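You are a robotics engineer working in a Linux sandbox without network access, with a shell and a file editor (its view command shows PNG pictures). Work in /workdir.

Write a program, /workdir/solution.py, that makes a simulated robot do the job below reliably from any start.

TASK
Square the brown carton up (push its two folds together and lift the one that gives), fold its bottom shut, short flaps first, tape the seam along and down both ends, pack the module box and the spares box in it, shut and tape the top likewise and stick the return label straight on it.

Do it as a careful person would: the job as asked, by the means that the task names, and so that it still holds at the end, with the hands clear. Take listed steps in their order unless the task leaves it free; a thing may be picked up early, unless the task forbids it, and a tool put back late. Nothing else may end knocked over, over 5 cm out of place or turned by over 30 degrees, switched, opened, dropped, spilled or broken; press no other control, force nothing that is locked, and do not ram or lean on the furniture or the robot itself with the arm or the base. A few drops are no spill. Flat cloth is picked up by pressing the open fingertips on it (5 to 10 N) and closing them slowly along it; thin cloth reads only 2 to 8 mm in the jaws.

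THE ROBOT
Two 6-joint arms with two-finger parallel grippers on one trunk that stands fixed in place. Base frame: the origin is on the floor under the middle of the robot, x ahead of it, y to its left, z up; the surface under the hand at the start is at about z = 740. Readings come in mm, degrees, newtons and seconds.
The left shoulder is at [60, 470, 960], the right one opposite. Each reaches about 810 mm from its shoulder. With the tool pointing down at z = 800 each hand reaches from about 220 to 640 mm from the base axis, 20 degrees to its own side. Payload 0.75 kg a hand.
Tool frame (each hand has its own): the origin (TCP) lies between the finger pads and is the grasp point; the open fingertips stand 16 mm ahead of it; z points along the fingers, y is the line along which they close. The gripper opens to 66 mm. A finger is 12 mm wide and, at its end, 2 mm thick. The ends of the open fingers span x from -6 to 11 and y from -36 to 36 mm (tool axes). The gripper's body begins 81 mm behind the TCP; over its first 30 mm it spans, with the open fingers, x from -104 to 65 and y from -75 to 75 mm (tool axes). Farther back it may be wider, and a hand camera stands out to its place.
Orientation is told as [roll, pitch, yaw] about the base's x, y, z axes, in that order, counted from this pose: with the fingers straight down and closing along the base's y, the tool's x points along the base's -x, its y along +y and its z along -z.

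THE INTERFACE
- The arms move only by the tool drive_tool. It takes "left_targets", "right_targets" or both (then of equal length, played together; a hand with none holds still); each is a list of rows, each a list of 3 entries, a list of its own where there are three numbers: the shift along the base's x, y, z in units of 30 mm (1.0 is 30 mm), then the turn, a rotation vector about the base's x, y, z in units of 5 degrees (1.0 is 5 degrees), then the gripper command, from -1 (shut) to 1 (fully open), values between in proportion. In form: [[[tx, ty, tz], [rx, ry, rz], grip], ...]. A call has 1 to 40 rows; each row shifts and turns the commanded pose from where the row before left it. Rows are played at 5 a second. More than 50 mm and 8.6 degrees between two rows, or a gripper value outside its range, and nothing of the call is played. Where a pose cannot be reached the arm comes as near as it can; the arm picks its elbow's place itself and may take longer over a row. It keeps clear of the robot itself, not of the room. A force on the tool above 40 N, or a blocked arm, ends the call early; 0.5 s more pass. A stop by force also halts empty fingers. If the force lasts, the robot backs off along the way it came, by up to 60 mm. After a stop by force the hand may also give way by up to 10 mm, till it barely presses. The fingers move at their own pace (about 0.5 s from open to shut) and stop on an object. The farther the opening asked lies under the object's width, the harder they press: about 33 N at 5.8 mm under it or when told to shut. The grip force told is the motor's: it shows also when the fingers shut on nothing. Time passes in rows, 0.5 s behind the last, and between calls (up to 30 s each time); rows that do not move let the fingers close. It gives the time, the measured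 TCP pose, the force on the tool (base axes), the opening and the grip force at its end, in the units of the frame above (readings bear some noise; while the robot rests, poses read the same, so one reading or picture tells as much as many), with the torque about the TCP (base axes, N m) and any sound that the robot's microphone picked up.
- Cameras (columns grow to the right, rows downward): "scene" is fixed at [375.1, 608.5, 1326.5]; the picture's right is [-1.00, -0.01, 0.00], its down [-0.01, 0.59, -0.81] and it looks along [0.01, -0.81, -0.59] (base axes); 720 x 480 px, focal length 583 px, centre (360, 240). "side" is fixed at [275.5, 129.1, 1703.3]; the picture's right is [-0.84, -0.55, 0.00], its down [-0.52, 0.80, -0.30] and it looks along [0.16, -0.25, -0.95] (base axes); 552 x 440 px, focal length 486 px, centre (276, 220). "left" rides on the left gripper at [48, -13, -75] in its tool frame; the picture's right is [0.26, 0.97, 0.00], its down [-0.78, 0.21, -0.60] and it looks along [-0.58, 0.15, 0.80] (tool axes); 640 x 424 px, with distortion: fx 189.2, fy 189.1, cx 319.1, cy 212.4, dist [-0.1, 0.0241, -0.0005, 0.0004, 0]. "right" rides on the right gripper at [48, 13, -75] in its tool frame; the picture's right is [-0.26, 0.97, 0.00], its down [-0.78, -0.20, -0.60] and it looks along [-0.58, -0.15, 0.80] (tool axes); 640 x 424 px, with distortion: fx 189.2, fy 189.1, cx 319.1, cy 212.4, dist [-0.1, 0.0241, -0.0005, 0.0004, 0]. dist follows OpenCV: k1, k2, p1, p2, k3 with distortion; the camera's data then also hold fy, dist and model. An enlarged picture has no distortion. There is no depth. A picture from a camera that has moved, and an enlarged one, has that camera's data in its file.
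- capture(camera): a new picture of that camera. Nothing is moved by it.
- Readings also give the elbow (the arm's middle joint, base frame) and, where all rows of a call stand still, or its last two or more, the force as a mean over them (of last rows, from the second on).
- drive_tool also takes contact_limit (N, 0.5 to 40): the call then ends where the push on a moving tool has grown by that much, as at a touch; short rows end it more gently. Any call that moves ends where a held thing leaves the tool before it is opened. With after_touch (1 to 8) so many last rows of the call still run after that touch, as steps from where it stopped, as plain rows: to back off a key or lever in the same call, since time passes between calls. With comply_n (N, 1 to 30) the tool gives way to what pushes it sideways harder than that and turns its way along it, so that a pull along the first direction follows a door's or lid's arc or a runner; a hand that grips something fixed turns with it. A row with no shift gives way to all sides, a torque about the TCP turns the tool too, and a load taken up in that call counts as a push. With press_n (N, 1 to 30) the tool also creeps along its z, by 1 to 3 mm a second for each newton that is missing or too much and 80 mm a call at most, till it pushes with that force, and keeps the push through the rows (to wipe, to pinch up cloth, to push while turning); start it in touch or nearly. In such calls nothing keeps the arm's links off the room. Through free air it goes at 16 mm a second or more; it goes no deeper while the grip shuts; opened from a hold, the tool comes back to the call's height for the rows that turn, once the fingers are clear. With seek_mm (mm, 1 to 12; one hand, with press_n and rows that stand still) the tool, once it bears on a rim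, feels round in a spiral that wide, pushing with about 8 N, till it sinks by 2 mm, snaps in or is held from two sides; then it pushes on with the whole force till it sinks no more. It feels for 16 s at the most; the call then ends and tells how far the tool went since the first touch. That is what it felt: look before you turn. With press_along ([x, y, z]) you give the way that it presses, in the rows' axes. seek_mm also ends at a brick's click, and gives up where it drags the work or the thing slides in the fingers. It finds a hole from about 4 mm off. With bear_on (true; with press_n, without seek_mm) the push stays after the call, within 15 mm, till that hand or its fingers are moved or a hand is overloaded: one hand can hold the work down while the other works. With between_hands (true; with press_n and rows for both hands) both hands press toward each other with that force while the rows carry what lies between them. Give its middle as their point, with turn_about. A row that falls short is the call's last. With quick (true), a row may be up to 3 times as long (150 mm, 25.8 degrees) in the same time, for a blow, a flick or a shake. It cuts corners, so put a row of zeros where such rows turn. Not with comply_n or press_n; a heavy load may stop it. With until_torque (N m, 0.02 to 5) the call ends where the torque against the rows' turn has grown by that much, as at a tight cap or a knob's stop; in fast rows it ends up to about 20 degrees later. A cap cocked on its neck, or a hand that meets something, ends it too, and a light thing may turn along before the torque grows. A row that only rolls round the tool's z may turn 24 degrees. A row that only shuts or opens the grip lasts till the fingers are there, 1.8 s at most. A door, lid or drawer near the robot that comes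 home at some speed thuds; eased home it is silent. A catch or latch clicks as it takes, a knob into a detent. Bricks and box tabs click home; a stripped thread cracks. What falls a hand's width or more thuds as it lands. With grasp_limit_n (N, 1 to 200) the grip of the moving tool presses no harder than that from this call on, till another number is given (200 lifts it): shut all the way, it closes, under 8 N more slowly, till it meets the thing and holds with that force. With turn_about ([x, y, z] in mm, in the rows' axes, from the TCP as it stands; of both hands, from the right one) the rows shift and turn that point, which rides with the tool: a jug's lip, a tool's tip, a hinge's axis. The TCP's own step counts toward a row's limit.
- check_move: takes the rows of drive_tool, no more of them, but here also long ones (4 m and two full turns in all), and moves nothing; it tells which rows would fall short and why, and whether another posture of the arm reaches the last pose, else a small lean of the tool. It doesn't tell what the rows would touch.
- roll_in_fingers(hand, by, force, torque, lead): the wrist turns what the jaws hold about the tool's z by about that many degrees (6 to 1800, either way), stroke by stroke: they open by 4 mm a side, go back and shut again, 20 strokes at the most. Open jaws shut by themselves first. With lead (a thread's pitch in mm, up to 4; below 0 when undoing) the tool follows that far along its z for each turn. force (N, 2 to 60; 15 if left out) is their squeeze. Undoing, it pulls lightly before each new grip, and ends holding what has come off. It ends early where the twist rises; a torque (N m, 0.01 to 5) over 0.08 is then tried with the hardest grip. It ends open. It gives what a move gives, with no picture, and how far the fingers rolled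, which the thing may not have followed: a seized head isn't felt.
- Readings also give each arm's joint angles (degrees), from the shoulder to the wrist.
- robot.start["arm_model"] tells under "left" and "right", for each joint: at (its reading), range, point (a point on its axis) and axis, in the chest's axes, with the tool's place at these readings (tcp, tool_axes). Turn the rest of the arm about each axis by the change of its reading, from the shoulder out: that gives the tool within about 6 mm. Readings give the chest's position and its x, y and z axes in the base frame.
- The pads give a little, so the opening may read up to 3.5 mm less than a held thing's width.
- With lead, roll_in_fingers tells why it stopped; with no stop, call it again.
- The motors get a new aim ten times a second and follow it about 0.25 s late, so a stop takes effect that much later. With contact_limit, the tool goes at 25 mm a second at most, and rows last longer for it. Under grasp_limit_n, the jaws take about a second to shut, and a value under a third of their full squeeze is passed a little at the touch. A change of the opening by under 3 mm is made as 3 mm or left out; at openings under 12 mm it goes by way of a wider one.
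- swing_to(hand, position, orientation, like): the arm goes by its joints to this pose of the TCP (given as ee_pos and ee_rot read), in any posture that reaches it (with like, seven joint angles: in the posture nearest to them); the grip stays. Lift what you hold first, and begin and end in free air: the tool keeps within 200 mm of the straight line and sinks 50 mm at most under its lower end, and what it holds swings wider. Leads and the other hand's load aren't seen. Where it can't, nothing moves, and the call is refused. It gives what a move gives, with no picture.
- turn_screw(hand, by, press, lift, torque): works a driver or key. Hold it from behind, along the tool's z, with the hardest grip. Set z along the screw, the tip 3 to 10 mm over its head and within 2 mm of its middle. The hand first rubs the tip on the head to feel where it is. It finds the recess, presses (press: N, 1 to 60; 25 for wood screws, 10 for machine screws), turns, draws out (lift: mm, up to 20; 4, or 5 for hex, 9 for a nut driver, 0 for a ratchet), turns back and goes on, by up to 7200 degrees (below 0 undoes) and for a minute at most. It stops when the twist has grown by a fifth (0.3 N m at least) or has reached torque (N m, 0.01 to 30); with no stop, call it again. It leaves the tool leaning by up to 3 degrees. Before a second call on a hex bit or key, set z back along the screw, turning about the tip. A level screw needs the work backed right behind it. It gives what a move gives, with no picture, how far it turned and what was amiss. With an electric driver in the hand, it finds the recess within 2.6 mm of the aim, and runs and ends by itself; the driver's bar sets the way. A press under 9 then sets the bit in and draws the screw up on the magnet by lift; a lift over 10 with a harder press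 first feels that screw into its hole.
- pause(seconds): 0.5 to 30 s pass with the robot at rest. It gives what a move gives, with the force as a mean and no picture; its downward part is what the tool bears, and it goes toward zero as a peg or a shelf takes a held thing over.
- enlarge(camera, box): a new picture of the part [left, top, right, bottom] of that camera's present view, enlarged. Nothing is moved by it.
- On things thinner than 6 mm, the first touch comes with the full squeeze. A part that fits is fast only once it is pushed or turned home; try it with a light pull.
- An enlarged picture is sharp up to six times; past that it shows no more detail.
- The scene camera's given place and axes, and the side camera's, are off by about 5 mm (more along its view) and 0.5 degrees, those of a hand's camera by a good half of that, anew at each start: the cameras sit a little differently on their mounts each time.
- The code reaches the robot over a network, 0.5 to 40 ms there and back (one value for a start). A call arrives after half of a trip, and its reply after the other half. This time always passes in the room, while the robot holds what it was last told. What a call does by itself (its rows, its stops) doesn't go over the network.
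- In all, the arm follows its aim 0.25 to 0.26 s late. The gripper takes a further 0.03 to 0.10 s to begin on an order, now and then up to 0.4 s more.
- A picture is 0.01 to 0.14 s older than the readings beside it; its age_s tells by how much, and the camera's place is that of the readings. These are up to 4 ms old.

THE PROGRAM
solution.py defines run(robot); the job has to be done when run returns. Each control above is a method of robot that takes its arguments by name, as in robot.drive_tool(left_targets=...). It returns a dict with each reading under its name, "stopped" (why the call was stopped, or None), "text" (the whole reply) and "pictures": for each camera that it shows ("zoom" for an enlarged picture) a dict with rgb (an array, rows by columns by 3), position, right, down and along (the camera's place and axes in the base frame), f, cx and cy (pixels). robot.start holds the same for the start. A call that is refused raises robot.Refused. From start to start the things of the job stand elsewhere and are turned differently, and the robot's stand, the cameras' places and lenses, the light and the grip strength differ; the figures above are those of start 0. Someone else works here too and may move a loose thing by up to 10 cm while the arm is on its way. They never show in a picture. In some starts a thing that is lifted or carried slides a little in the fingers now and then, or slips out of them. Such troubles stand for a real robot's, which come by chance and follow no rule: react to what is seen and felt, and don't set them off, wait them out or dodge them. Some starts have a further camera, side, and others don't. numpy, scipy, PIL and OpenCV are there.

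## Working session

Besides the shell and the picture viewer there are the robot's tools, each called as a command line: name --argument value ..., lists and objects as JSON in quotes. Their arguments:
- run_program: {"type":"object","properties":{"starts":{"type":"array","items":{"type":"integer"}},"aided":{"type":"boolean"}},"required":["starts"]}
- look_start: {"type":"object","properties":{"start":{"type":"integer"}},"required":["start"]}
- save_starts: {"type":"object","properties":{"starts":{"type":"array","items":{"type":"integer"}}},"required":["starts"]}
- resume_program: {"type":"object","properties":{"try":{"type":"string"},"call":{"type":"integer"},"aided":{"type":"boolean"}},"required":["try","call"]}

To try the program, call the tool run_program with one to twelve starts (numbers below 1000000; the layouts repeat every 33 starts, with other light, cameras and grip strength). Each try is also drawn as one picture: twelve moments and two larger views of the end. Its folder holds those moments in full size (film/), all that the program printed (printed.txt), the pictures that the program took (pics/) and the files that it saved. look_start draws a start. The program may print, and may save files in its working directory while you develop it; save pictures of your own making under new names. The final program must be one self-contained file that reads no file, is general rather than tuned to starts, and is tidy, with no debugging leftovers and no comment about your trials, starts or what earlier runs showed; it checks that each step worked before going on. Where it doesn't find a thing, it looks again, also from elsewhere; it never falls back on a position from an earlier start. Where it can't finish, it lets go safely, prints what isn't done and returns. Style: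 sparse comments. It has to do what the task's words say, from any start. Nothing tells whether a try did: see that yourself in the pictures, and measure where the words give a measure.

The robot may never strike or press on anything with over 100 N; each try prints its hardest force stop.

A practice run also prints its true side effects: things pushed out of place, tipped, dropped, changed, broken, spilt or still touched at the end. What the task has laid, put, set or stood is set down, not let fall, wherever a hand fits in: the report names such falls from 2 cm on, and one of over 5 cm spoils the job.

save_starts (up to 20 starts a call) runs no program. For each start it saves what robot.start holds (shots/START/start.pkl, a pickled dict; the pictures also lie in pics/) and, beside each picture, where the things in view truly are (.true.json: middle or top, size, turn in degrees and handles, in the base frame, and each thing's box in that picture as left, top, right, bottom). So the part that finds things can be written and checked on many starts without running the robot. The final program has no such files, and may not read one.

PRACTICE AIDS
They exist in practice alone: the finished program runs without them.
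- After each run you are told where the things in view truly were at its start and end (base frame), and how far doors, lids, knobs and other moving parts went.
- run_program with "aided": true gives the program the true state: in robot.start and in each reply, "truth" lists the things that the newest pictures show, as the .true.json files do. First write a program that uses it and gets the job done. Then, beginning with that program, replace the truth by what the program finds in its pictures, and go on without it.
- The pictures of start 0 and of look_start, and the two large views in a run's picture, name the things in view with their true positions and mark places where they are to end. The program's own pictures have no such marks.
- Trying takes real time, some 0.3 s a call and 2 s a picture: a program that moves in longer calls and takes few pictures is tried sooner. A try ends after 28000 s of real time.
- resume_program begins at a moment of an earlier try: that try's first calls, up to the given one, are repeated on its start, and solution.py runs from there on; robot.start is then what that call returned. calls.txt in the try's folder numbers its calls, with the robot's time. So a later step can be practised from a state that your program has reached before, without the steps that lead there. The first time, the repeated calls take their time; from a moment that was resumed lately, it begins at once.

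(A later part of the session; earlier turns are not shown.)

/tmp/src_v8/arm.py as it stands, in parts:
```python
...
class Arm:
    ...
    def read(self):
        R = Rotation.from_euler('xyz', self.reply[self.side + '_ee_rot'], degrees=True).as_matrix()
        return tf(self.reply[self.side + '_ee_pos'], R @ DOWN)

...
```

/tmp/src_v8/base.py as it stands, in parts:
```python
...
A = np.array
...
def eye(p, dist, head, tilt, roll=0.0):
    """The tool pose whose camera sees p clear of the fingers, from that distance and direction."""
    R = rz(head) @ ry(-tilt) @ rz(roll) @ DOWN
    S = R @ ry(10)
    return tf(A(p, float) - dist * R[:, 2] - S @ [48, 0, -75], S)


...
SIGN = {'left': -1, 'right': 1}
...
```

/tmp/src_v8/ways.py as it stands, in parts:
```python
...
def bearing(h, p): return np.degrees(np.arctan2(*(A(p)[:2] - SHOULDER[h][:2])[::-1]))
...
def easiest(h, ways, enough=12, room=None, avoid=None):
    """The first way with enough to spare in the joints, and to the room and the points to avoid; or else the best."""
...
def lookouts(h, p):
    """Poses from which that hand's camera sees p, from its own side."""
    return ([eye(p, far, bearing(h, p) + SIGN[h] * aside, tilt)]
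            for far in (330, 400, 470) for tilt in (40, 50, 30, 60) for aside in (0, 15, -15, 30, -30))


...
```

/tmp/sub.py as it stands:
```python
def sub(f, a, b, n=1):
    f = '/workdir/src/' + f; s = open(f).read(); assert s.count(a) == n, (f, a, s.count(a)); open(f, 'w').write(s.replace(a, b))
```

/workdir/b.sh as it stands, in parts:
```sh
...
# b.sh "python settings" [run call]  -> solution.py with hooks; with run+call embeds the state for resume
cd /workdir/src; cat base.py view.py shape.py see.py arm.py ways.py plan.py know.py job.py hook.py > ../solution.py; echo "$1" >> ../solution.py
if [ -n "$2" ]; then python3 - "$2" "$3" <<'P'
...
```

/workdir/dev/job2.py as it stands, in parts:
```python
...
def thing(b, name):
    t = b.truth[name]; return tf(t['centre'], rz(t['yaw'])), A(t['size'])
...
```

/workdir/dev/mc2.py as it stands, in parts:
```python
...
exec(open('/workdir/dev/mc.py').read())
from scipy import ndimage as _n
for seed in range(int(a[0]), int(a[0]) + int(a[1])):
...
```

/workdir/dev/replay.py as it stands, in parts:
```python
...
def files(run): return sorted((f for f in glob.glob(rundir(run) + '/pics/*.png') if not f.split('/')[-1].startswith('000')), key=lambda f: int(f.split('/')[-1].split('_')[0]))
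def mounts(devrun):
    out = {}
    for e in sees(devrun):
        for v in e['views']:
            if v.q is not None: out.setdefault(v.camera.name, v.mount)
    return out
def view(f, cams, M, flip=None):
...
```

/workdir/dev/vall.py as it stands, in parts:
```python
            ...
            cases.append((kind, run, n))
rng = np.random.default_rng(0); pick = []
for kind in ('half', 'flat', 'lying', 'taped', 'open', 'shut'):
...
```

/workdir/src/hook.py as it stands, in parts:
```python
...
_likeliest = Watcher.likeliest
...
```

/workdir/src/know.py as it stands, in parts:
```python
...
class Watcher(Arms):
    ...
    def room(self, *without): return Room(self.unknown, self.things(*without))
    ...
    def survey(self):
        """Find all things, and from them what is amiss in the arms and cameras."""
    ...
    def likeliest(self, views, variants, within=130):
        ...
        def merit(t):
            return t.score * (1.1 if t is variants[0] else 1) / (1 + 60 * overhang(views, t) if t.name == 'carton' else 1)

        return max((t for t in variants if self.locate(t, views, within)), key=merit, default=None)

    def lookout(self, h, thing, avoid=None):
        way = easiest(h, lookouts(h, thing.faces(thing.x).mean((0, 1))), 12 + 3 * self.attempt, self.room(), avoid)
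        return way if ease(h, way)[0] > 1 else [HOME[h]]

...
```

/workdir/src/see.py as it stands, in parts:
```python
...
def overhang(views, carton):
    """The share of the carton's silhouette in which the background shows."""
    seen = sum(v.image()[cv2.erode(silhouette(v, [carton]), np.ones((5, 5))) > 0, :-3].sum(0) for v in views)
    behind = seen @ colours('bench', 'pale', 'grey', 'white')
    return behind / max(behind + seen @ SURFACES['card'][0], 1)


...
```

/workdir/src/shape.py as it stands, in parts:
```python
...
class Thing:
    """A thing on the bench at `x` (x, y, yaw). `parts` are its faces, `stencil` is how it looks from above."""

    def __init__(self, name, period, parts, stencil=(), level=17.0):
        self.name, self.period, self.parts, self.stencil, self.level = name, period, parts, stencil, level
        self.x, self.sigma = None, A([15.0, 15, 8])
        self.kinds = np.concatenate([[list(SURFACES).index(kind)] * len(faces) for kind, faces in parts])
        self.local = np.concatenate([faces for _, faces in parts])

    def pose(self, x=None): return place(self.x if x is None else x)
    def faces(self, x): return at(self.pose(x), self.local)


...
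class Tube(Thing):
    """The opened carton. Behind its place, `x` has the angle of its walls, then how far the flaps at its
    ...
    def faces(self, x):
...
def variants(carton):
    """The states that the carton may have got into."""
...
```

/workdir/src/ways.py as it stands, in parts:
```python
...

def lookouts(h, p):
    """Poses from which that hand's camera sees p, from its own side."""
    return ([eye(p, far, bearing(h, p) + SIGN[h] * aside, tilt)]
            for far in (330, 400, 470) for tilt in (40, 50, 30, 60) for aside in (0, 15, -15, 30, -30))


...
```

View /tmp/o.png

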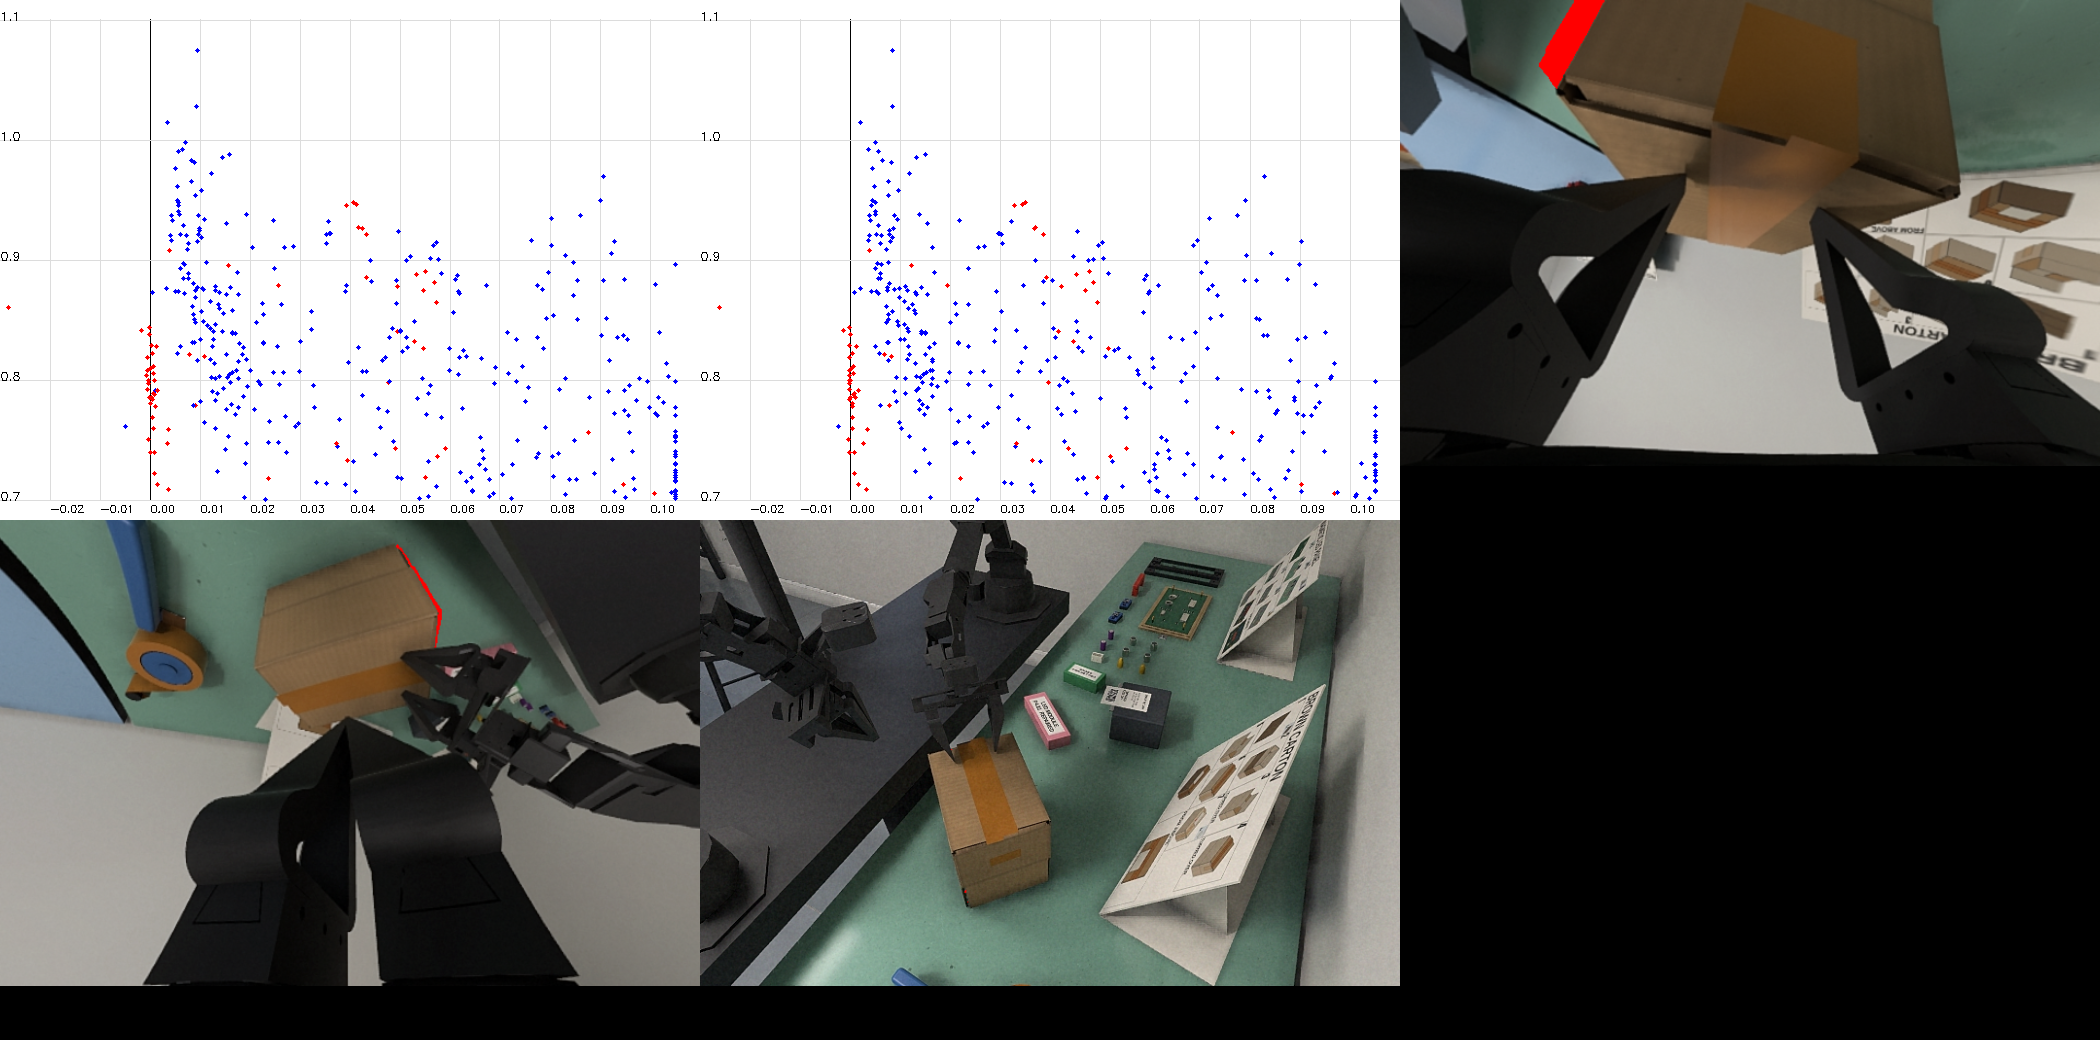

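```bash
cd /workdir/src; PYTHONPATH=/tmp python3 - <<'P'
from sub import sub
sub('know.py', """            return t.score * (1.1 if t is variants[0] else 1) / (1 + 60 * overhang(views, t) if t.name == 'carton' else 1)

        return max(""", """            return t.score * (np.exp(-16 * overhang(views, t)) if loose_flaps else 1.1 if t is variants[0] else 1)

        loose_flaps = variants[0].sigma[4:].any()
        return max(""")
P
cd ..; sed -i 's/rng = np.random.default_rng(0); pick = \[\]/rng = np.random.default_rng(1); pick = []/; s/\[:24\]\]/[:{"open": 70, "shut": 40, "taped": 12, "flat": 10}.get(kind, 16)]]/' dev/vall.py
export OMP_NUM_THREADS=1 OPENBLAS_NUM_THREADS=1; python3 dev/vall.py 0 > /tmp/va0.txt 2>&1 & python3 dev/vall.py 1 > /tmp/va1.txt 2>&1; wait; cat /tmp/va0.txt /tmp/va1.txt | cut -c1-330
python3 - <<'P'
import sys; sys.argv=['x']
exec(open('/workdir/dev/replay.py').read())
M = mounts('166_start277')
j, cams, views = survey('165_start277', M); j.boxes[0].x = A([485,256,45.])
fs = files('165_start277'); N = {int(f.split('/')[-1].split('_')[0]): f for f in fs}
Watcher.locate = _locate
for n, flaps in ((242, [90]*4), (242, (61,85,10,85)), (248, (61,85,10,85)), (259, (50,85,10,85))):
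    vs = [view(N[n+k], cams, M) for k in range(3)]; j.carton = Tube('inverted', [376,-170,-45], 90, flaps)
    V = [j.carton, *variants(j.carton)]; t = _likeliest(j, vs, V, 250); print(n, t.x.round(), [int(t.score * np.exp(-16 * overhang(vs, t))) for t in V])
P
```

```text
Counter({'open': 70, 'shut': 40, 'lying': 16, 'taped': 12, 'flat': 10, 'half': 3})
open 115_start14 164 LOST False
open 115_start18 526 True upright [ 386. -181.  -46.   90.   92.   90.   90.   90.] [ 2. -2. -0. -0. 40.  3. 38.  3.] z790 up1.000 [(182, 0.003), (54, 0.497), (71, 0.458), (183, 0.008), (154, 0.007), (181, 0.008), (128, 0.109)]
open 115_start14 207 LOST True
open 115_start18 579 False upright [ 386. -181.  -46.   90.   94.   90.   91.   90.] [ 3. -2. -1. -0. 41.  3. 39.  3.] z790 up1.000 [(176, 0.015), (43, 0.312), (70, 0.216), (181, 0.02), (137, 0.02), (136, 0.074), (122, 0.137)]
open 112_start13 347 LOST False
done
Counter({'open': 70, 'shut': 40, 'lying': 16, 'taped': 12, 'flat': 10, 'half': 3})
half 108_start4 248 False flat [306. -77. -89.] [21.  4. -0.] z740 a10 up1.00 [(22, 0.2), (38, 0.003), (21, 0.184), (25, 0.176), (0, 0.28), (0, 0.301)]
lying 109_start4 155 LOST True
open 109_start12 147 LOST True
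open 115_start14 278 False inverted [ 388. -133. -133.   68.    0.    1.    5.    4.] [-0. 20. 11.  2.  1. -0.  6.  2.] z859 up-1.000 [(43, 0.204), (49, 0.222), (44, 0.205), (17, 0.192), (33, 0.191), (29, 0.194), (17, 0.201), (78, 0.086)]
open 115_start14 349 LOST False
open 108_start7 510 False upright [ 429. -180.  -44.   88.   35.   76.   77.   85.] [ -2.  -2.  -0.  -0.   4. -10.  44.  -2.] z790 up1.000 [(138, 0.101), (75, 0.244), (161, 0.063), (194, 0.009), (171, 0.004), (198, 0.008), (135, 0.057)]
done
242 [ 372. -175.  -45.   92.   91.   90.   90.   90.] [84, 2, 5, 51, 90, 11, 17, 0]
242 [ 372. -175.  -45.   92.   91.   90.   90.   90.] [17, 2, 5, 51, 90, 11, 17, 0]
248 [ 376. -171.  -45.   89.   50.   85.   54.   85.] [151, 1, 29, 201, 148, 68, 151, 7]
259 [ 376. -171.  -45.   89.   50.   85.   53.   85.] [143, 2, 35, 191, 149, 71, 143, 11]
```

```bash
cd /workdir/src; PYTHONPATH=/tmp python3 - <<'P'
from sub import sub
sub('ways.py', '''def lookouts(h, p):
    """Poses from which that hand's camera sees p, from its own side."""
    return ([eye(p, far, bearing(h, p) + SIGN[h] * aside, tilt)]
            for far in (330, 400, 470) for tilt in (40, 50, 30, 60) for aside in (0, 15, -15, 30, -30))
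''', '''def lookouts(h, p, first):
    """Poses from which that hand's camera sees p, from its own side; `first` picks the direction to begin with."""
    tilts, asides = np.roll([40, 50, 30, 60], -first), np.roll([0, 15, -15, 30, -30], -first)
    return ([eye(p, far, bearing(h, p) + SIGN[h] * aside, tilt)] for far in (330, 400, 470) for tilt in tilts for aside in asides)
''')
sub('know.py', """        way = easiest(h, lookouts(h, thing.faces(thing.x).mean((0, 1))), 12 + 3 * self.attempt, self.room(), avoid)
""", """        ways = lookouts(h, thing.faces(thing.x).mean((0, 1)), self.attempt // 2)
        way = easiest(h, ways, 12 + 3 * self.attempt, self.room(), avoid)
""")
sub('shape.py', '''`parts` are its faces, `stencil` is how it looks from above."""''', '''`parts` are its faces, `stencil` is how it looks from above at `level`."""''')
P
sed -n 122,140p shape.py; cd ..; export OMP_NUM_THREADS=1; (timeout 250 python3 dev/mc2.py 1 1 0 3 7 13 14 18 2>&1 | cut -c1-150) & timeout 250 python3 dev/mc2.py 1 1 5 9 12 21 27 30 2>&1 | cut -c1-150; wait; src/build.sh base.py view.py shape.py see.py arm.py ways.py plan.py know.py job.py; cp solution.py keep/final_v9.py; diff keep/final_v8.py solution.py | grep -c '^[<>]'
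```

```text
class Tube(Thing):
    """The opened carton. Behind its place, `x` has the angle of its walls, then how far the flaps at its
    free end are folded in: those at -y, +x, +y and -x."""

    def __init__(self, state, x, square=90.0, flaps=(0, 0, 0, 0), taped=False):
        self.name, self.state, self.taped, self.period = 'carton', state, taped, 180
        self.x = A([*x[:3], square, *flaps], float)
        self.sigma = A([15, 15, 8, 0 if state == 'upright' or taped else 6] + [0 if state == 'lying' or taped else 10] * 4, float)
        self.kinds = np.zeros(72, int)
        lying = state == 'lying'
        top = 140 * A([cd(square), 0, sd(square)]) if lying else self.rim(0 * self.x)[:3, 3] - (BENCH + 3) * EZ
        self.stencil = [(SURFACES['card'][0], border(p, (195, 228) if lying else (187, 127))) for p in (0, top[:2])]
        self.level = 8.0, top[2]

    def middle(self, x=None):
        x = self.x if x is None else x
        if self.state == 'lying':
Traceback (most recent call last):
  File "/workdir/dev/mc2.py", line 20, in <module>
    step(); break
    ~~~~^^
  File "<string>", line 254, in stand
  File "<string>", line 100, in find
  File "<string>", line 82, in likeliest
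  File "<string>", line 79, in merit
  File "<string>", line 178, in overhang
  File "<string>", line 178, in <genexpr>
AttributeError: 'V' object has no attribute 'image'
Traceback (most recent call last):
  File "/workdir/dev/mc2.py", line 20, in <module>
    step(); break
    ~~~~^^
  File "<string>", line 254, in stand
  File "<string>", line 100, in find
  File "<string>", line 82, in likeliest
  File "<string>", line 79, in merit
  File "<string>", line 178, in overhang
  File "<string>", line 178, in <genexpr>
AttributeError: 'V' object has no attribute 'image'
68
```

```bash
cd /workdir; echo 'def overhang(views, t): return 0' > /tmp/stub.py; sed -i "s#^from scipy import ndimage as _n#from scipy import ndimage as _n\nexec(open('/tmp/stub.py').read())#" dev/mc2.py; export OMP_NUM_THREADS=1; (timeout 250 python3 dev/mc2.py 1 1 0 3 7 13 14 18 2>&1 | cut -c1-150) & timeout 250 python3 dev/mc2.py 1 1 5 9 12 21 27 30 2>&1 | cut -c1-150; wait; python3 -m pyflakes solution.py; cmp solution.py keep/final_v9.py && echo same
```

```text
0 1 ok [0 5] 5 [] 0 []
3 1 ok [ 5 -5] 5 [] 0 []
7 1 ok [5 5] 10 [] 0 []
13 1 ok [ 5 -5] 5 [] 0 []
14 1 ok [-5 -5] -10 [] 0 []
18 1 ok [5 0] 0 [] 0 []
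5 1 ok [-5  5] 0 [] 0 []
9 1 ok [-5  5] -5 [] 0 []
12 1 ok [5 0] 5 [] 0 []
21 1 ok [5 5] 10 [] 0 []
27 1 ok [-5  0] 0 [] 0 []
30 1 ok [5 5] 10 [] 0 []
same
python3.13: No module named pyflakes
```

run_program --starts '[315,310,302,283,284,285,286,287,288,289]'

```text
start 315: the program ran to its end; ended at 1197 s after 669 calls; force stops 0; side effects: none; picture: runs/168_start315/film.png
truly, at the start (base frame, mm): brown carton middle [281.0, -21.0, 742.0], turned -75.0 degrees; module box middle [514.0, 71.0, 755.0], turned -102.0 degrees; brown carton inside top [240.0, -32.0, 813.0], turned -75.0 degrees; spares box middle [283.0, 253.0, 756.0], turned 134.0 degrees; return label middle [413.0, 285.0, 815.0], turned -74.0 degrees; label feeder middle [445.0, 294.0, 777.0], turned -74.0 degrees; brown carton left wall middle [274.0, 8.0, 748.0], turned to 2.0 degrees (shut 90.0, open 0.0); brown carton left bottom flap middle [196.0, -12.0, 748.0], turned to 0.0 degrees (shut 90.0, open 0.0); brown carton back wall middle [316.0, -156.0, 751.0], turned to 178.0 degrees (shut 90.0, open 0.0); brown carton left top flap middle [351.0, 28.0, 748.0], turned to 0.0 degrees (shut 90.0, open 0.0); brown carton front bottom flap middle [200.0, -42.0, 742.0], turned to 0.0 degrees (shut 90.0, open 0.0); brown carton front top flap middle [362.0, 0.0, 742.0], turned to 0.0 degrees (shut 90.0, open 0.0); brown carton back bottom flap middle [235.0, -177.0, 751.0], turned to 0.0 degrees (shut 90.0, open 0.0); brown carton back top flap middle [397.0, -135.0, 751.0], turned to 0.0 degrees (shut 90.0, open 0.0); brown carton right wall middle [324.0, -186.0, 744.0], turned to 2.0 degrees (shut 90.0, open 0.0); brown carton right bottom flap middle [247.0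, -206.0, 744.0], turned to -0.0 degrees (shut 90.0, open 0.0)
truly, at the end (base frame, mm): brown carton middle [427.0, -117.0, 790.0], turned -46.0 degrees; module box middle [373.0, -164.0, 762.0], turned -47.0 degrees; brown carton inside top [375.0, -166.0, 748.0], turned -46.0 degrees; spares box middle [373.0, -164.0, 793.0], turned 133.0 degrees; return label middle [350.0, -186.0, 840.0], turned -136.0 degrees; brown carton left top flap middle [328.0, -118.0, 834.0], turned to 89.9 degrees (shut 90.0, open 0.0); brown carton back top flap middle [347.0, -189.0, 838.0], turned to 90.2 degrees (shut 90.0, open 0.0); brown carton front top flap middle [401.0, -141.0, 838.0], turned to 90.2 degrees (shut 90.0, open 0.0); brown carton left wall middle [304.0, -91.0, 790.0], turned to 91.2 degrees (shut 90.0, open 0.0); brown carton back wall middle [321.0, -213.0, 790.0], turned to 88.8 degrees (shut 90.0, open 0.0); brown carton right top flap middle [420.0, -212.0, 834.0], turned to 89.9 degrees (shut 90.0, open 0.0); brown carton left bottom flap middle [328.0, -118.0, 745.0], turned to 89.7 degrees (shut 90.0, open 0.0); brown carton right wall middle [444.0, -239.0, 790.0], turned to 91.2 degrees (shut 90.0, open 0.0); brown carton back bottom flap middle [347.0, -189.0, 742.0], turned to 90.0 degrees (shut 90.0, open 0.0); brown carton front bottom flap middle [401.0, -141.0, 742.0], turned to 90.0 degrees (shut 90.0, open 0.0); blue tape gun middle [461.0, -348.0, 769.0], turned 2.0 degrees
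truly, parts that move: brown carton left wall turns from 90 (shut) to 0 (open) degrees: 2 at the start, 2 to 135 on the way, 91.2 at the end; brown carton left bottom flap turns from 90 (shut) to 0 (open) degrees: 0 at the start, -0.5 to 108.8 on the way, 89.7 at the end; brown carton back wall turns from 90 (shut) to 0 (open) degrees: 178 at the start, 45 to 178 on the way, 88.8 at the end; brown carton left top flap turns from 90 (shut) to 0 (open) degrees: 0 at the start, 0 to 109 on the way, 89.9 at the end; brown carton front bottom flap turns from 90 (shut) to 0 (open) degrees: 0 at the start, -1.5 to 90.4 on the way, 90 at the end; brown carton front top flap turns from 90 (shut) to 0 (open) degrees: 0 at the start, -57.6 to 90.4 on the way, 90.2 at the end; brown carton back bottom flap turns from 90 (shut) to 0 (open) degrees: 0 at the start, -1.5 to 90.4 on the way, 90 at the end; brown carton back top flap turns from 90 (shut) to 0 (open) degrees: 0 at the start, -58.4 to 90.4 on the way, 90.2 at the end

start 310: the program ran to its end; ended at 1269 s after 718 calls; force stops 0; side effects: none; picture: runs/168_start310/film.png
truly, at the start (base frame, mm): brown carton middle [341.0, -153.0, 742.0], turned -52.0 degrees; module box middle [291.0, 62.0, 755.0], turned 133.0 degrees; brown carton inside top [308.0, -179.0, 813.0], turned -52.0 degrees; spares box middle [351.0, 232.0, 756.0], turned -97.0 degrees; return label middle [503.0, 104.0, 815.0], turned -78.0 degrees; brown carton left wall middle [322.0, -129.0, 748.0], turned to 2.0 degrees (shut 90.0, open 0.0); brown carton back wall middle [427.0, -263.0, 751.0], turned to 178.0 degrees (shut 90.0, open 0.0); brown carton front top flap middle [407.0, -101.0, 742.0], turned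 to 0.0 degrees (shut 90.0, open 0.0); brown carton left top flap middle [385.0, -80.0, 748.0], turned to 0.0 degrees (shut 90.0, open 0.0); brown carton back top flap middle [493.0, -211.0, 751.0], turned to 0.0 degrees (shut 90.0, open 0.0); brown carton front bottom flap middle [275.0, -204.0, 742.0], turned to 0.0 degrees (shut 90.0, open 0.0); brown carton left bottom flap middle [259.0, -178.0, 748.0], turned to 0.0 degrees (shut 90.0, open 0.0); brown carton back bottom flap middle [361.0, -314.0, 751.0], turned to 0.0 degrees (shut 90.0, open 0.0); brown carton right top flap middle [509.0, -237.0, 744.0], turned to -0.0 degrees (shut 90.0, open 0.0); brown carton right bottom flap middle [383.0, -336.0, 744.0], turned to -0.0 degrees (shut 90.0, open 0.0); leaflet middle [680.0, -232.0, 873.0], turned -92.0 degrees
truly, at the end (base frame, mm): brown carton middle [434.0, -115.0, 790.0], turned -46.0 degrees; module box middle [382.0, -166.0, 762.0], turned 134.0 degrees; brown carton inside top [383.0, -165.0, 748.0], turned -46.0 degrees; spares box middle [381.0, -166.0, 793.0], turned 133.0 degrees; return label middle [356.0, -187.0, 840.0], turned -136.0 degrees; brown carton back top flap middle [355.0, -189.0, 838.0], turned to 90.2 degrees (shut 90.0, open 0.0); brown carton left top flap middle [335.0, -117.0, 834.0], turned to 89.9 degrees (shut 90.0, open 0.0); brown carton front top flap middle [408.0, -140.0, 838.0], turned to 90.2 degrees (shut 90.0, open 0.0); brown carton right top flap middle [428.0, -211.0, 834.0], turned to 89.9 degrees (shut 90.0, open 0.0); brown carton back wall middle [329.0, -214.0, 790.0], turned to 89.0 degrees (shut 90.0, open 0.0); brown carton left wall middle [310.0, -92.0, 790.0], turned to 91.0 degrees (shut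 90.0, open 0.0); blue tape gun middle [387.0, -473.0, 769.0], turned -1.0 degrees; brown carton right wall middle [453.0, -237.0, 790.0], turned to 91.0 degrees (shut 90.0, open 0.0); brown carton back bottom flap middle [355.0, -189.0, 742.0], turned to 90.0 degrees (shut 90.0, open 0.0); brown carton left bottom flap middle [335.0, -117.0, 745.0], turned to 89.7 degrees (shut 90.0, open 0.0); brown carton front bottom flap middle [408.0, -140.0, 742.0], turned to 90.0 degrees (shut 90.0, open 0.0)
truly, parts that move: brown carton left wall turns from 90 (shut) to 0 (open) degrees: 2 at the start, 2 to 135 on the way, 91 at the end; brown carton back wall turns from 90 (shut) to 0 (open) degrees: 178 at the start, 45 to 178 on the way, 89 at the end; brown carton front top flap turns from 90 (shut) to 0 (open) degrees: 0 at the start, -57 to 90.4 on the way, 90.2 at the end; brown carton left top flap turns from 90 (shut) to 0 (open) degrees: 0 at the start, -0.6 to 103.2 on the way, 89.9 at the end; brown carton back top flap turns from 90 (shut) to 0 (open) degrees: 0 at the start, -58.9 to 90.3 on the way, 90.2 at the end; brown carton front bottom flap turns from 90 (shut) to 0 (open) degrees: 0 at the start, -0.6 to 90.4 on the way, 90 at the end; brown carton left bottom flap turns from 90 (shut) to 0 (open) degrees: 0 at the start, -0.2 to 109.2 on the way, 89.7 at the end; brown carton back bottom flap turns from 90 (shut) to 0 (open) degrees: 0 at the start, 0 to 90.4 on the way, 90 at the end

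start 302: the program ran to its end; ended at 1211 s after 659 calls; force stops 0; side effects: none; picture: runs/168_start302/film.png
truly, at the start (base frame, mm): brown carton middle [471.0, -84.0, 742.0], turned -110.0 degrees; module box middle [408.0, 91.0, 755.0], turned -5.0 degrees; brown carton inside top [431.0, -69.0, 813.0], turned -110.0 degrees; spares box middle [391.0, 204.0, 756.0], turned 108.0 degrees; return label middle [579.0, 130.0, 815.0], turned -62.0 degrees; brown carton back bottom flap middle [345.0, -187.0, 751.0], turned to 0.0 degrees (shut 90.0, open 0.0); brown carton front bottom flap middle [392.0, -55.0, 742.0], turned to 0.0 degrees (shut 90.0, open 0.0); brown carton left bottom flap middle [406.0, -28.0, 748.0], turned to 0.0 degrees (shut 90.0, open 0.0); brown carton right bottom flap middle [338.0, -217.0, 744.0], turned to -0.0 degrees (shut 90.0, open 0.0); brown carton back wall middle [424.0, -215.0, 751.0], turned to 178.0 degrees (shut 90.0, open 0.0); brown carton left wall middle [481.0, -55.0, 748.0], turned to 2.0 degrees (shut 90.0, open 0.0); brown carton right wall middle [414.0, -244.0, 744.0], turned to 2.0 degrees (shut 90.0, open 0.0); brown carton back top flap middle [503.0, -243.0, 751.0], turned to 0.0 degrees (shut 90.0, open 0.0); brown carton front top flap middle [550.0, -112.0, 742.0], turned to 0.0 degrees (shut 90.0, open 0.0); brown carton left top flap middle [556.0, -82.0, 748.0], turned to 0.0 degrees (shut 90.0, open 0.0); brown carton right top flap middle [489.0, -271.0, 744.0], turned to -0.0 degrees (shut 90.0, open 0.0)
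truly, at the end (base frame, mm): brown carton middle [474.0, -122.0, 790.0], turned -47.0 degrees; module box middle [422.0, -172.0, 762.0], turned 132.0 degrees; brown carton inside top [421.0, -170.0, 748.0], turned -47.0 degrees; spares box middle [420.0, -165.0, 793.0], turned 133.0 degrees; return label middle [394.0, -191.0, 840.0], turned -137.0 degrees; brown carton left top flap middle [375.0, -121.0, 834.0], turned to 89.9 degrees (shut 90.0, open 0.0); brown carton back top flap middle [392.0, -193.0, 838.0], turned to 90.2 degrees (shut 90.0, open 0.0); brown carton front top flap middle [447.0, -146.0, 838.0], turned to 90.2 degrees (shut 90.0, open 0.0); brown carton left wall middle [351.0, -94.0, 790.0], turned to 91.0 degrees (shut 90.0, open 0.0); brown carton back wall middle [366.0, -217.0, 790.0], turned to 89.0 degrees (shut 90.0, open 0.0); brown carton right top flap middle [465.0, -218.0, 834.0], turned to 89.9 degrees (shut 90.0, open 0.0); brown carton left bottom flap middle [375.0, -121.0, 745.0], turned to 89.7 degrees (shut 90.0, open 0.0); brown carton right wall middle [489.0, -245.0, 790.0], turned to 91.0 degrees (shut 90.0, open 0.0); brown carton back bottom flap middle [392.0, -193.0, 742.0], turned to 90.0 degrees (shut 90.0, open 0.0); brown carton front bottom flap middle [447.0, -146.0, 742.0], turned to 90.0 degrees (shut 90.0, open 0.0); blue tape gun middle [493.0, -410.0, 769.0], turned 10.0 degrees
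truly, parts that move: brown carton back bottom flap turns from 90 (shut) to 0 (open) degrees: 0 at the start, 0 to 90.4 on the way, 90 at the end; brown carton front bottom flap turns from 90 (shut) to 0 (open) degrees: 0 at the start, -0.1 to 90.4 on the way, 90 at the end; brown carton left bottom flap turns from 90 (shut) to 0 (open) degrees: 0 at the start, 0 to 109.2 on the way, 89.7 at the end; brown carton right bottom flap turns from 90 (shut) to 0 (open) degrees: -0 at the start, -0 to 107.8 on the way, 89.7 at the end; brown carton back wall turns from 90 (shut) to 0 (open) degrees: 178 at the start, 45 to 178 on the way, 89 at the end; brown carton left wall turns from 90 (shut) to 0 (open) degrees: 2 at the start, 2 to 135 on the way, 91 at the end; brown carton right wall turns from 90 (shut) to 0 (open) degrees: 2 at the start, 2 to 135 on the way, 91 at the end; brown carton back top flap turns from 90 (shut) to 0 (open) degrees: 0 at the start, -58.9 to 90.4 on the way, 90.2 at the end

start 283: the program ran to its end; ended at 1408 s after 773 calls; force stops 0; side effects: none; picture: runs/168_start283/film.png
truly, at the start (base frame, mm): module box middle [387.0, 79.0, 755.0], turned -2.0 degrees; brown carton inside top [467.0, -160.0, 813.0], turned -124.0 degrees; spares box middle [358.0, 225.0, 756.0], turned -39.0 degrees; return label middle [524.0, 49.0, 815.0], turned -85.0 degrees; brown carton back bottom flap middle [354.0, -252.0, 751.0], turned to 0.0 degrees (shut 90.0, open 0.0); brown carton right bottom flap middle [341.0, -279.0, 744.0], turned to -0.0 degrees (shut 90.0, open 0.0); label feeder middle [557.0, 52.0, 777.0], turned -85.0 degrees; brown carton front bottom flap middle [433.0, -136.0, 742.0], turned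 to 0.0 degrees (shut 90.0, open 0.0); power socket middle [375.0, 360.0, 749.0], turned 3.0 degrees; brown carton left bottom flap middle [453.0, -114.0, 748.0], turned to 0.0 degrees (shut 90.0, open 0.0); brown carton back wall middle [424.0, -299.0, 751.0], turned to 178.0 degrees (shut 90.0, open 0.0); guide pin middle [440.0, 360.0, 753.0], turned -87.0 degrees; brown carton right wall middle [407.0, -324.0, 744.0], turned to 2.0 degrees (shut 90.0, open 0.0); brown carton left wall middle [519.0, -158.0, 748.0], turned to 2.0 degrees (shut 90.0, open 0.0); guide pin middle [500.0, 360.0, 753.0], turned -95.0 degrees; capacitor middle [370.0, 415.0, 753.0], turned -95.0 degrees
truly, at the end (base frame, mm): brown carton middle [462.0, -117.0, 790.0], turned -46.0 degrees; module box middle [409.0, -167.0, 762.0], turned 133.0 degrees; brown carton inside top [410.0, -167.0, 748.0], turned -46.0 degrees; spares box middle [406.0, -164.0, 793.0], turned -47.0 degrees; return label middle [386.0, -186.0, 840.0], turned -136.0 degrees; brown carton left top flap middle [362.0, -118.0, 834.0], turned to 89.9 degrees (shut 90.0, open 0.0); brown carton back top flap middle [382.0, -189.0, 838.0], turned to 90.2 degrees (shut 90.0, open 0.0); brown carton front top flap middle [436.0, -142.0, 838.0], turned to 90.2 degrees (shut 90.0, open 0.0); brown carton left wall middle [338.0, -92.0, 790.0], turned to 91.4 degrees (shut 90.0, open 0.0); brown carton back wall middle [356.0, -214.0, 790.0], turned to 88.6 degrees (shut 90.0, open 0.0); brown carton right top flap middle [456.0, -212.0, 834.0], turned to 89.9 degrees (shut 90.0, open 0.0); brown carton left bottom flap middle [362.0, -118.0, 745.0], turned to 89.7 degrees (shut 90.0, open 0.0); brown carton right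 wall middle [480.0, -239.0, 790.0], turned to 91.4 degrees (shut 90.0, open 0.0); brown carton back bottom flap middle [382.0, -189.0, 742.0], turned to 90.0 degrees (shut 90.0, open 0.0); brown carton front bottom flap middle [436.0, -142.0, 742.0], turned to 90.0 degrees (shut 90.0, open 0.0); brown carton right bottom flap middle [456.0, -212.0, 745.0], turned to 89.7 degrees (shut 90.0, open 0.0)
truly, parts that move: brown carton back bottom flap turns from 90 (shut) to 0 (open) degrees: 0 at the start, -0.2 to 90.4 on the way, 90 at the end; brown carton right bottom flap turns from 90 (shut) to 0 (open) degrees: -0 at the start, -0 to 107.8 on the way, 89.7 at the end; brown carton front bottom flap turns from 90 (shut) to 0 (open) degrees: 0 at the start, -0.1 to 90.4 on the way, 90 at the end; brown carton left bottom flap turns from 90 (shut) to 0 (open) degrees: 0 at the start, 0 to 109.3 on the way, 89.7 at the end; brown carton back wall turns from 90 (shut) to 0 (open) degrees: 178 at the start, 45 to 178 on the way, 88.6 at the end; brown carton right wall turns from 90 (shut) to 0 (open) degrees: 2 at the start, 2 to 135 on the way, 91.4 at the end; brown carton left wall turns from 90 (shut) to 0 (open) degrees: 2 at the start, 2 to 135 on the way, 91.4 at the end; brown carton back top flap turns from 90 (shut) to 0 (open) degrees: 0 at the start, -58 to 90.4 on the way, 90.2 at the end
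Trouble with squaring the carton up: the walls do not stand square

start 284: the program ran to its end; ended at 1154 s after 644 calls; force stops 0; side effects: none; picture: runs/168_start284/film.png
truly, at the start (base frame, mm): brown carton middle [402.0, -32.0, 742.0], turned -115.0 degrees; module box middle [347.0, 155.0, 755.0], turned -180.0 degrees; brown carton inside top [364.0, -14.0, 813.0], turned -115.0 degrees; spares box middle [354.0, 368.0, 756.0], turned 65.0 degrees; return label middle [486.0, 223.0, 815.0], turned -104.0 degrees; label feeder middle [518.0, 215.0, 777.0], turned -104.0 degrees; brown carton left bottom flap middle [343.0, 29.0, 748.0], turned to 0.0 degrees (shut 90.0, open 0.0); brown carton back bottom flap middle [266.0, -123.0, 751.0], turned to 0.0 degrees (shut 90.0, open 0.0); guide pin middle [390.0, 460.0, 753.0], turned -87.0 degrees; power socket middle [325.0, 460.0, 749.0], turned 3.0 degrees; brown carton front bottom flap middle [326.0, 4.0, 742.0], turned to 0.0 degrees (shut 90.0, open 0.0); brown carton back wall middle [342.0, -159.0, 751.0], turned to 178.0 degrees (shut 90.0, open 0.0); brown carton left wall middle [415.0, -5.0, 748.0], turned to 2.0 degrees (shut 90.0, open 0.0); guide pin middle [450.0, 460.0, 753.0], turned -95.0 degrees; capacitor middle [320.0, 515.0, 753.0], turned -95.0 degrees; magnet foot middle [385.0, 515.0, 750.0], turned -88.0 degrees
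truly, at the end (base frame, mm): brown carton middle [427.0, -111.0, 790.0], turned -44.0 degrees; module box middle [375.0, -164.0, 762.0], turned -45.0 degrees; brown carton inside top [377.0, -163.0, 748.0], turned -44.0 degrees; spares box middle [371.0, -164.0, 793.0], turned -45.0 degrees; return label middle [351.0, -179.0, 840.0], turned -134.0 degrees; brown carton left top flap middle [327.0, -117.0, 834.0], turned to 89.9 degrees (shut 90.0, open 0.0); brown carton back top flap middle [349.0, -186.0, 838.0], turned to 90.3 degrees (shut 90.0, open 0.0); brown carton front top flap middle [402.0, -137.0, 838.0], turned to 90.2 degrees (shut 90.0, open 0.0); brown carton left wall middle [302.0, -91.0, 790.0], turned to 91.6 degrees (shut 90.0, open 0.0); brown carton back wall middle [325.0, -212.0, 790.0], turned to 88.4 degrees (shut 90.0, open 0.0); brown carton right top flap middle [424.0, -207.0, 834.0], turned to 89.9 degrees (shut 90.0, open 0.0); brown carton left bottom flap middle [327.0, -117.0, 745.0], turned to 89.7 degrees (shut 90.0, open 0.0); brown carton right wall middle [449.0, -232.0, 790.0], turned to 91.6 degrees (shut 90.0, open 0.0); brown carton back bottom flap middle [349.0, -186.0, 742.0], turned to 90.0 degrees (shut 90.0, open 0.0); brown carton front bottom flap middle [402.0, -137.0, 742.0], turned to 90.0 degrees (shut 90.0, open 0.0); blue tape gun middle [491.0, -399.0, 769.0], turned 1.0 degrees
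truly, parts that move: brown carton left bottom flap turns from 90 (shut) to 0 (open) degrees: 0 at the start, 0 to 106.1 on the way, 89.7 at the end; brown carton back bottom flap turns from 90 (shut) to 0 (open) degrees: 0 at the start, 0 to 90.4 on the way, 90 at the end; brown carton front bottom flap turns from 90 (shut) to 0 (open) degrees: 0 at the start, 0 to 90.4 on the way, 90 at the end; brown carton back wall turns from 90 (shut) to 0 (open) degrees: 178 at the start, 45 to 178 on the way, 88.4 at the end; brown carton left wall turns from 90 (shut) to 0 (open) degrees: 2 at the start, 2 to 135 on the way, 91.6 at the end; brown carton back top flap turns from 90 (shut) to 0 (open) degrees: 0 at the start, -59.1 to 90.4 on the way, 90.3 at the end; brown carton front top flap turns from 90 (shut) to 0 (open) degrees: 0 at the start, -57.7 to 90.4 on the way, 90.2 at the end; brown carton left top flap turns from 90 (shut) to 0 (open) degrees: 0 at the start, -1.4 to 105.1 on the way, 89.9 at the end

start 285: the program ran to its end; ended at 1153 s after 642 calls; force stops 0; side effects: none; picture: runs/168_start285/film.png
truly, at the start (base frame, mm): brown carton middle [523.0, -113.0, 742.0], turned -110.0 degrees; module box middle [356.0, 95.0, 755.0], turned -20.0 degrees; brown carton inside top [484.0, -98.0, 813.0], turned -110.0 degrees; spares box middle [437.0, 275.0, 756.0], turned 75.0 degrees; return label middle [541.0, 191.0, 815.0], turned -102.0 degrees; brown carton back bottom flap middle [396.0, -215.0, 751.0], turned to 0.0 degrees (shut 90.0, open 0.0); brown carton right bottom flap middle [389.0, -244.0, 744.0], turned to -0.0 degrees (shut 90.0, open 0.0); brown carton front bottom flap middle [445.0, -84.0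, 742.0], turned to 0.0 degrees (shut 90.0, open 0.0); brown carton left bottom flap middle [459.0, -57.0, 748.0], turned to 0.0 degrees (shut 90.0, open 0.0); brown carton back wall middle [475.0, -244.0, 751.0], turned to 178.0 degrees (shut 90.0, open 0.0); brown carton right wall middle [464.0, -272.0, 744.0], turned to 2.0 degrees (shut 90.0, open 0.0); brown carton left wall middle [534.0, -85.0, 748.0], turned to 2.0 degrees (shut 90.0, open 0.0); brown carton back top flap middle [553.0, -273.0, 751.0], turned to 0.0 degrees (shut 90.0, open 0.0); brown carton front top flap middle [602.0, -142.0, 742.0], turned to 0.0 degrees (shut 90.0, open 0.0); brown carton left top flap middle [609.0, -112.0, 748.0], turned to 0.0 degrees (shut 90.0, open 0.0); blue tape gun middle [450.0, -414.0, 769.0], turned -9.0 degrees
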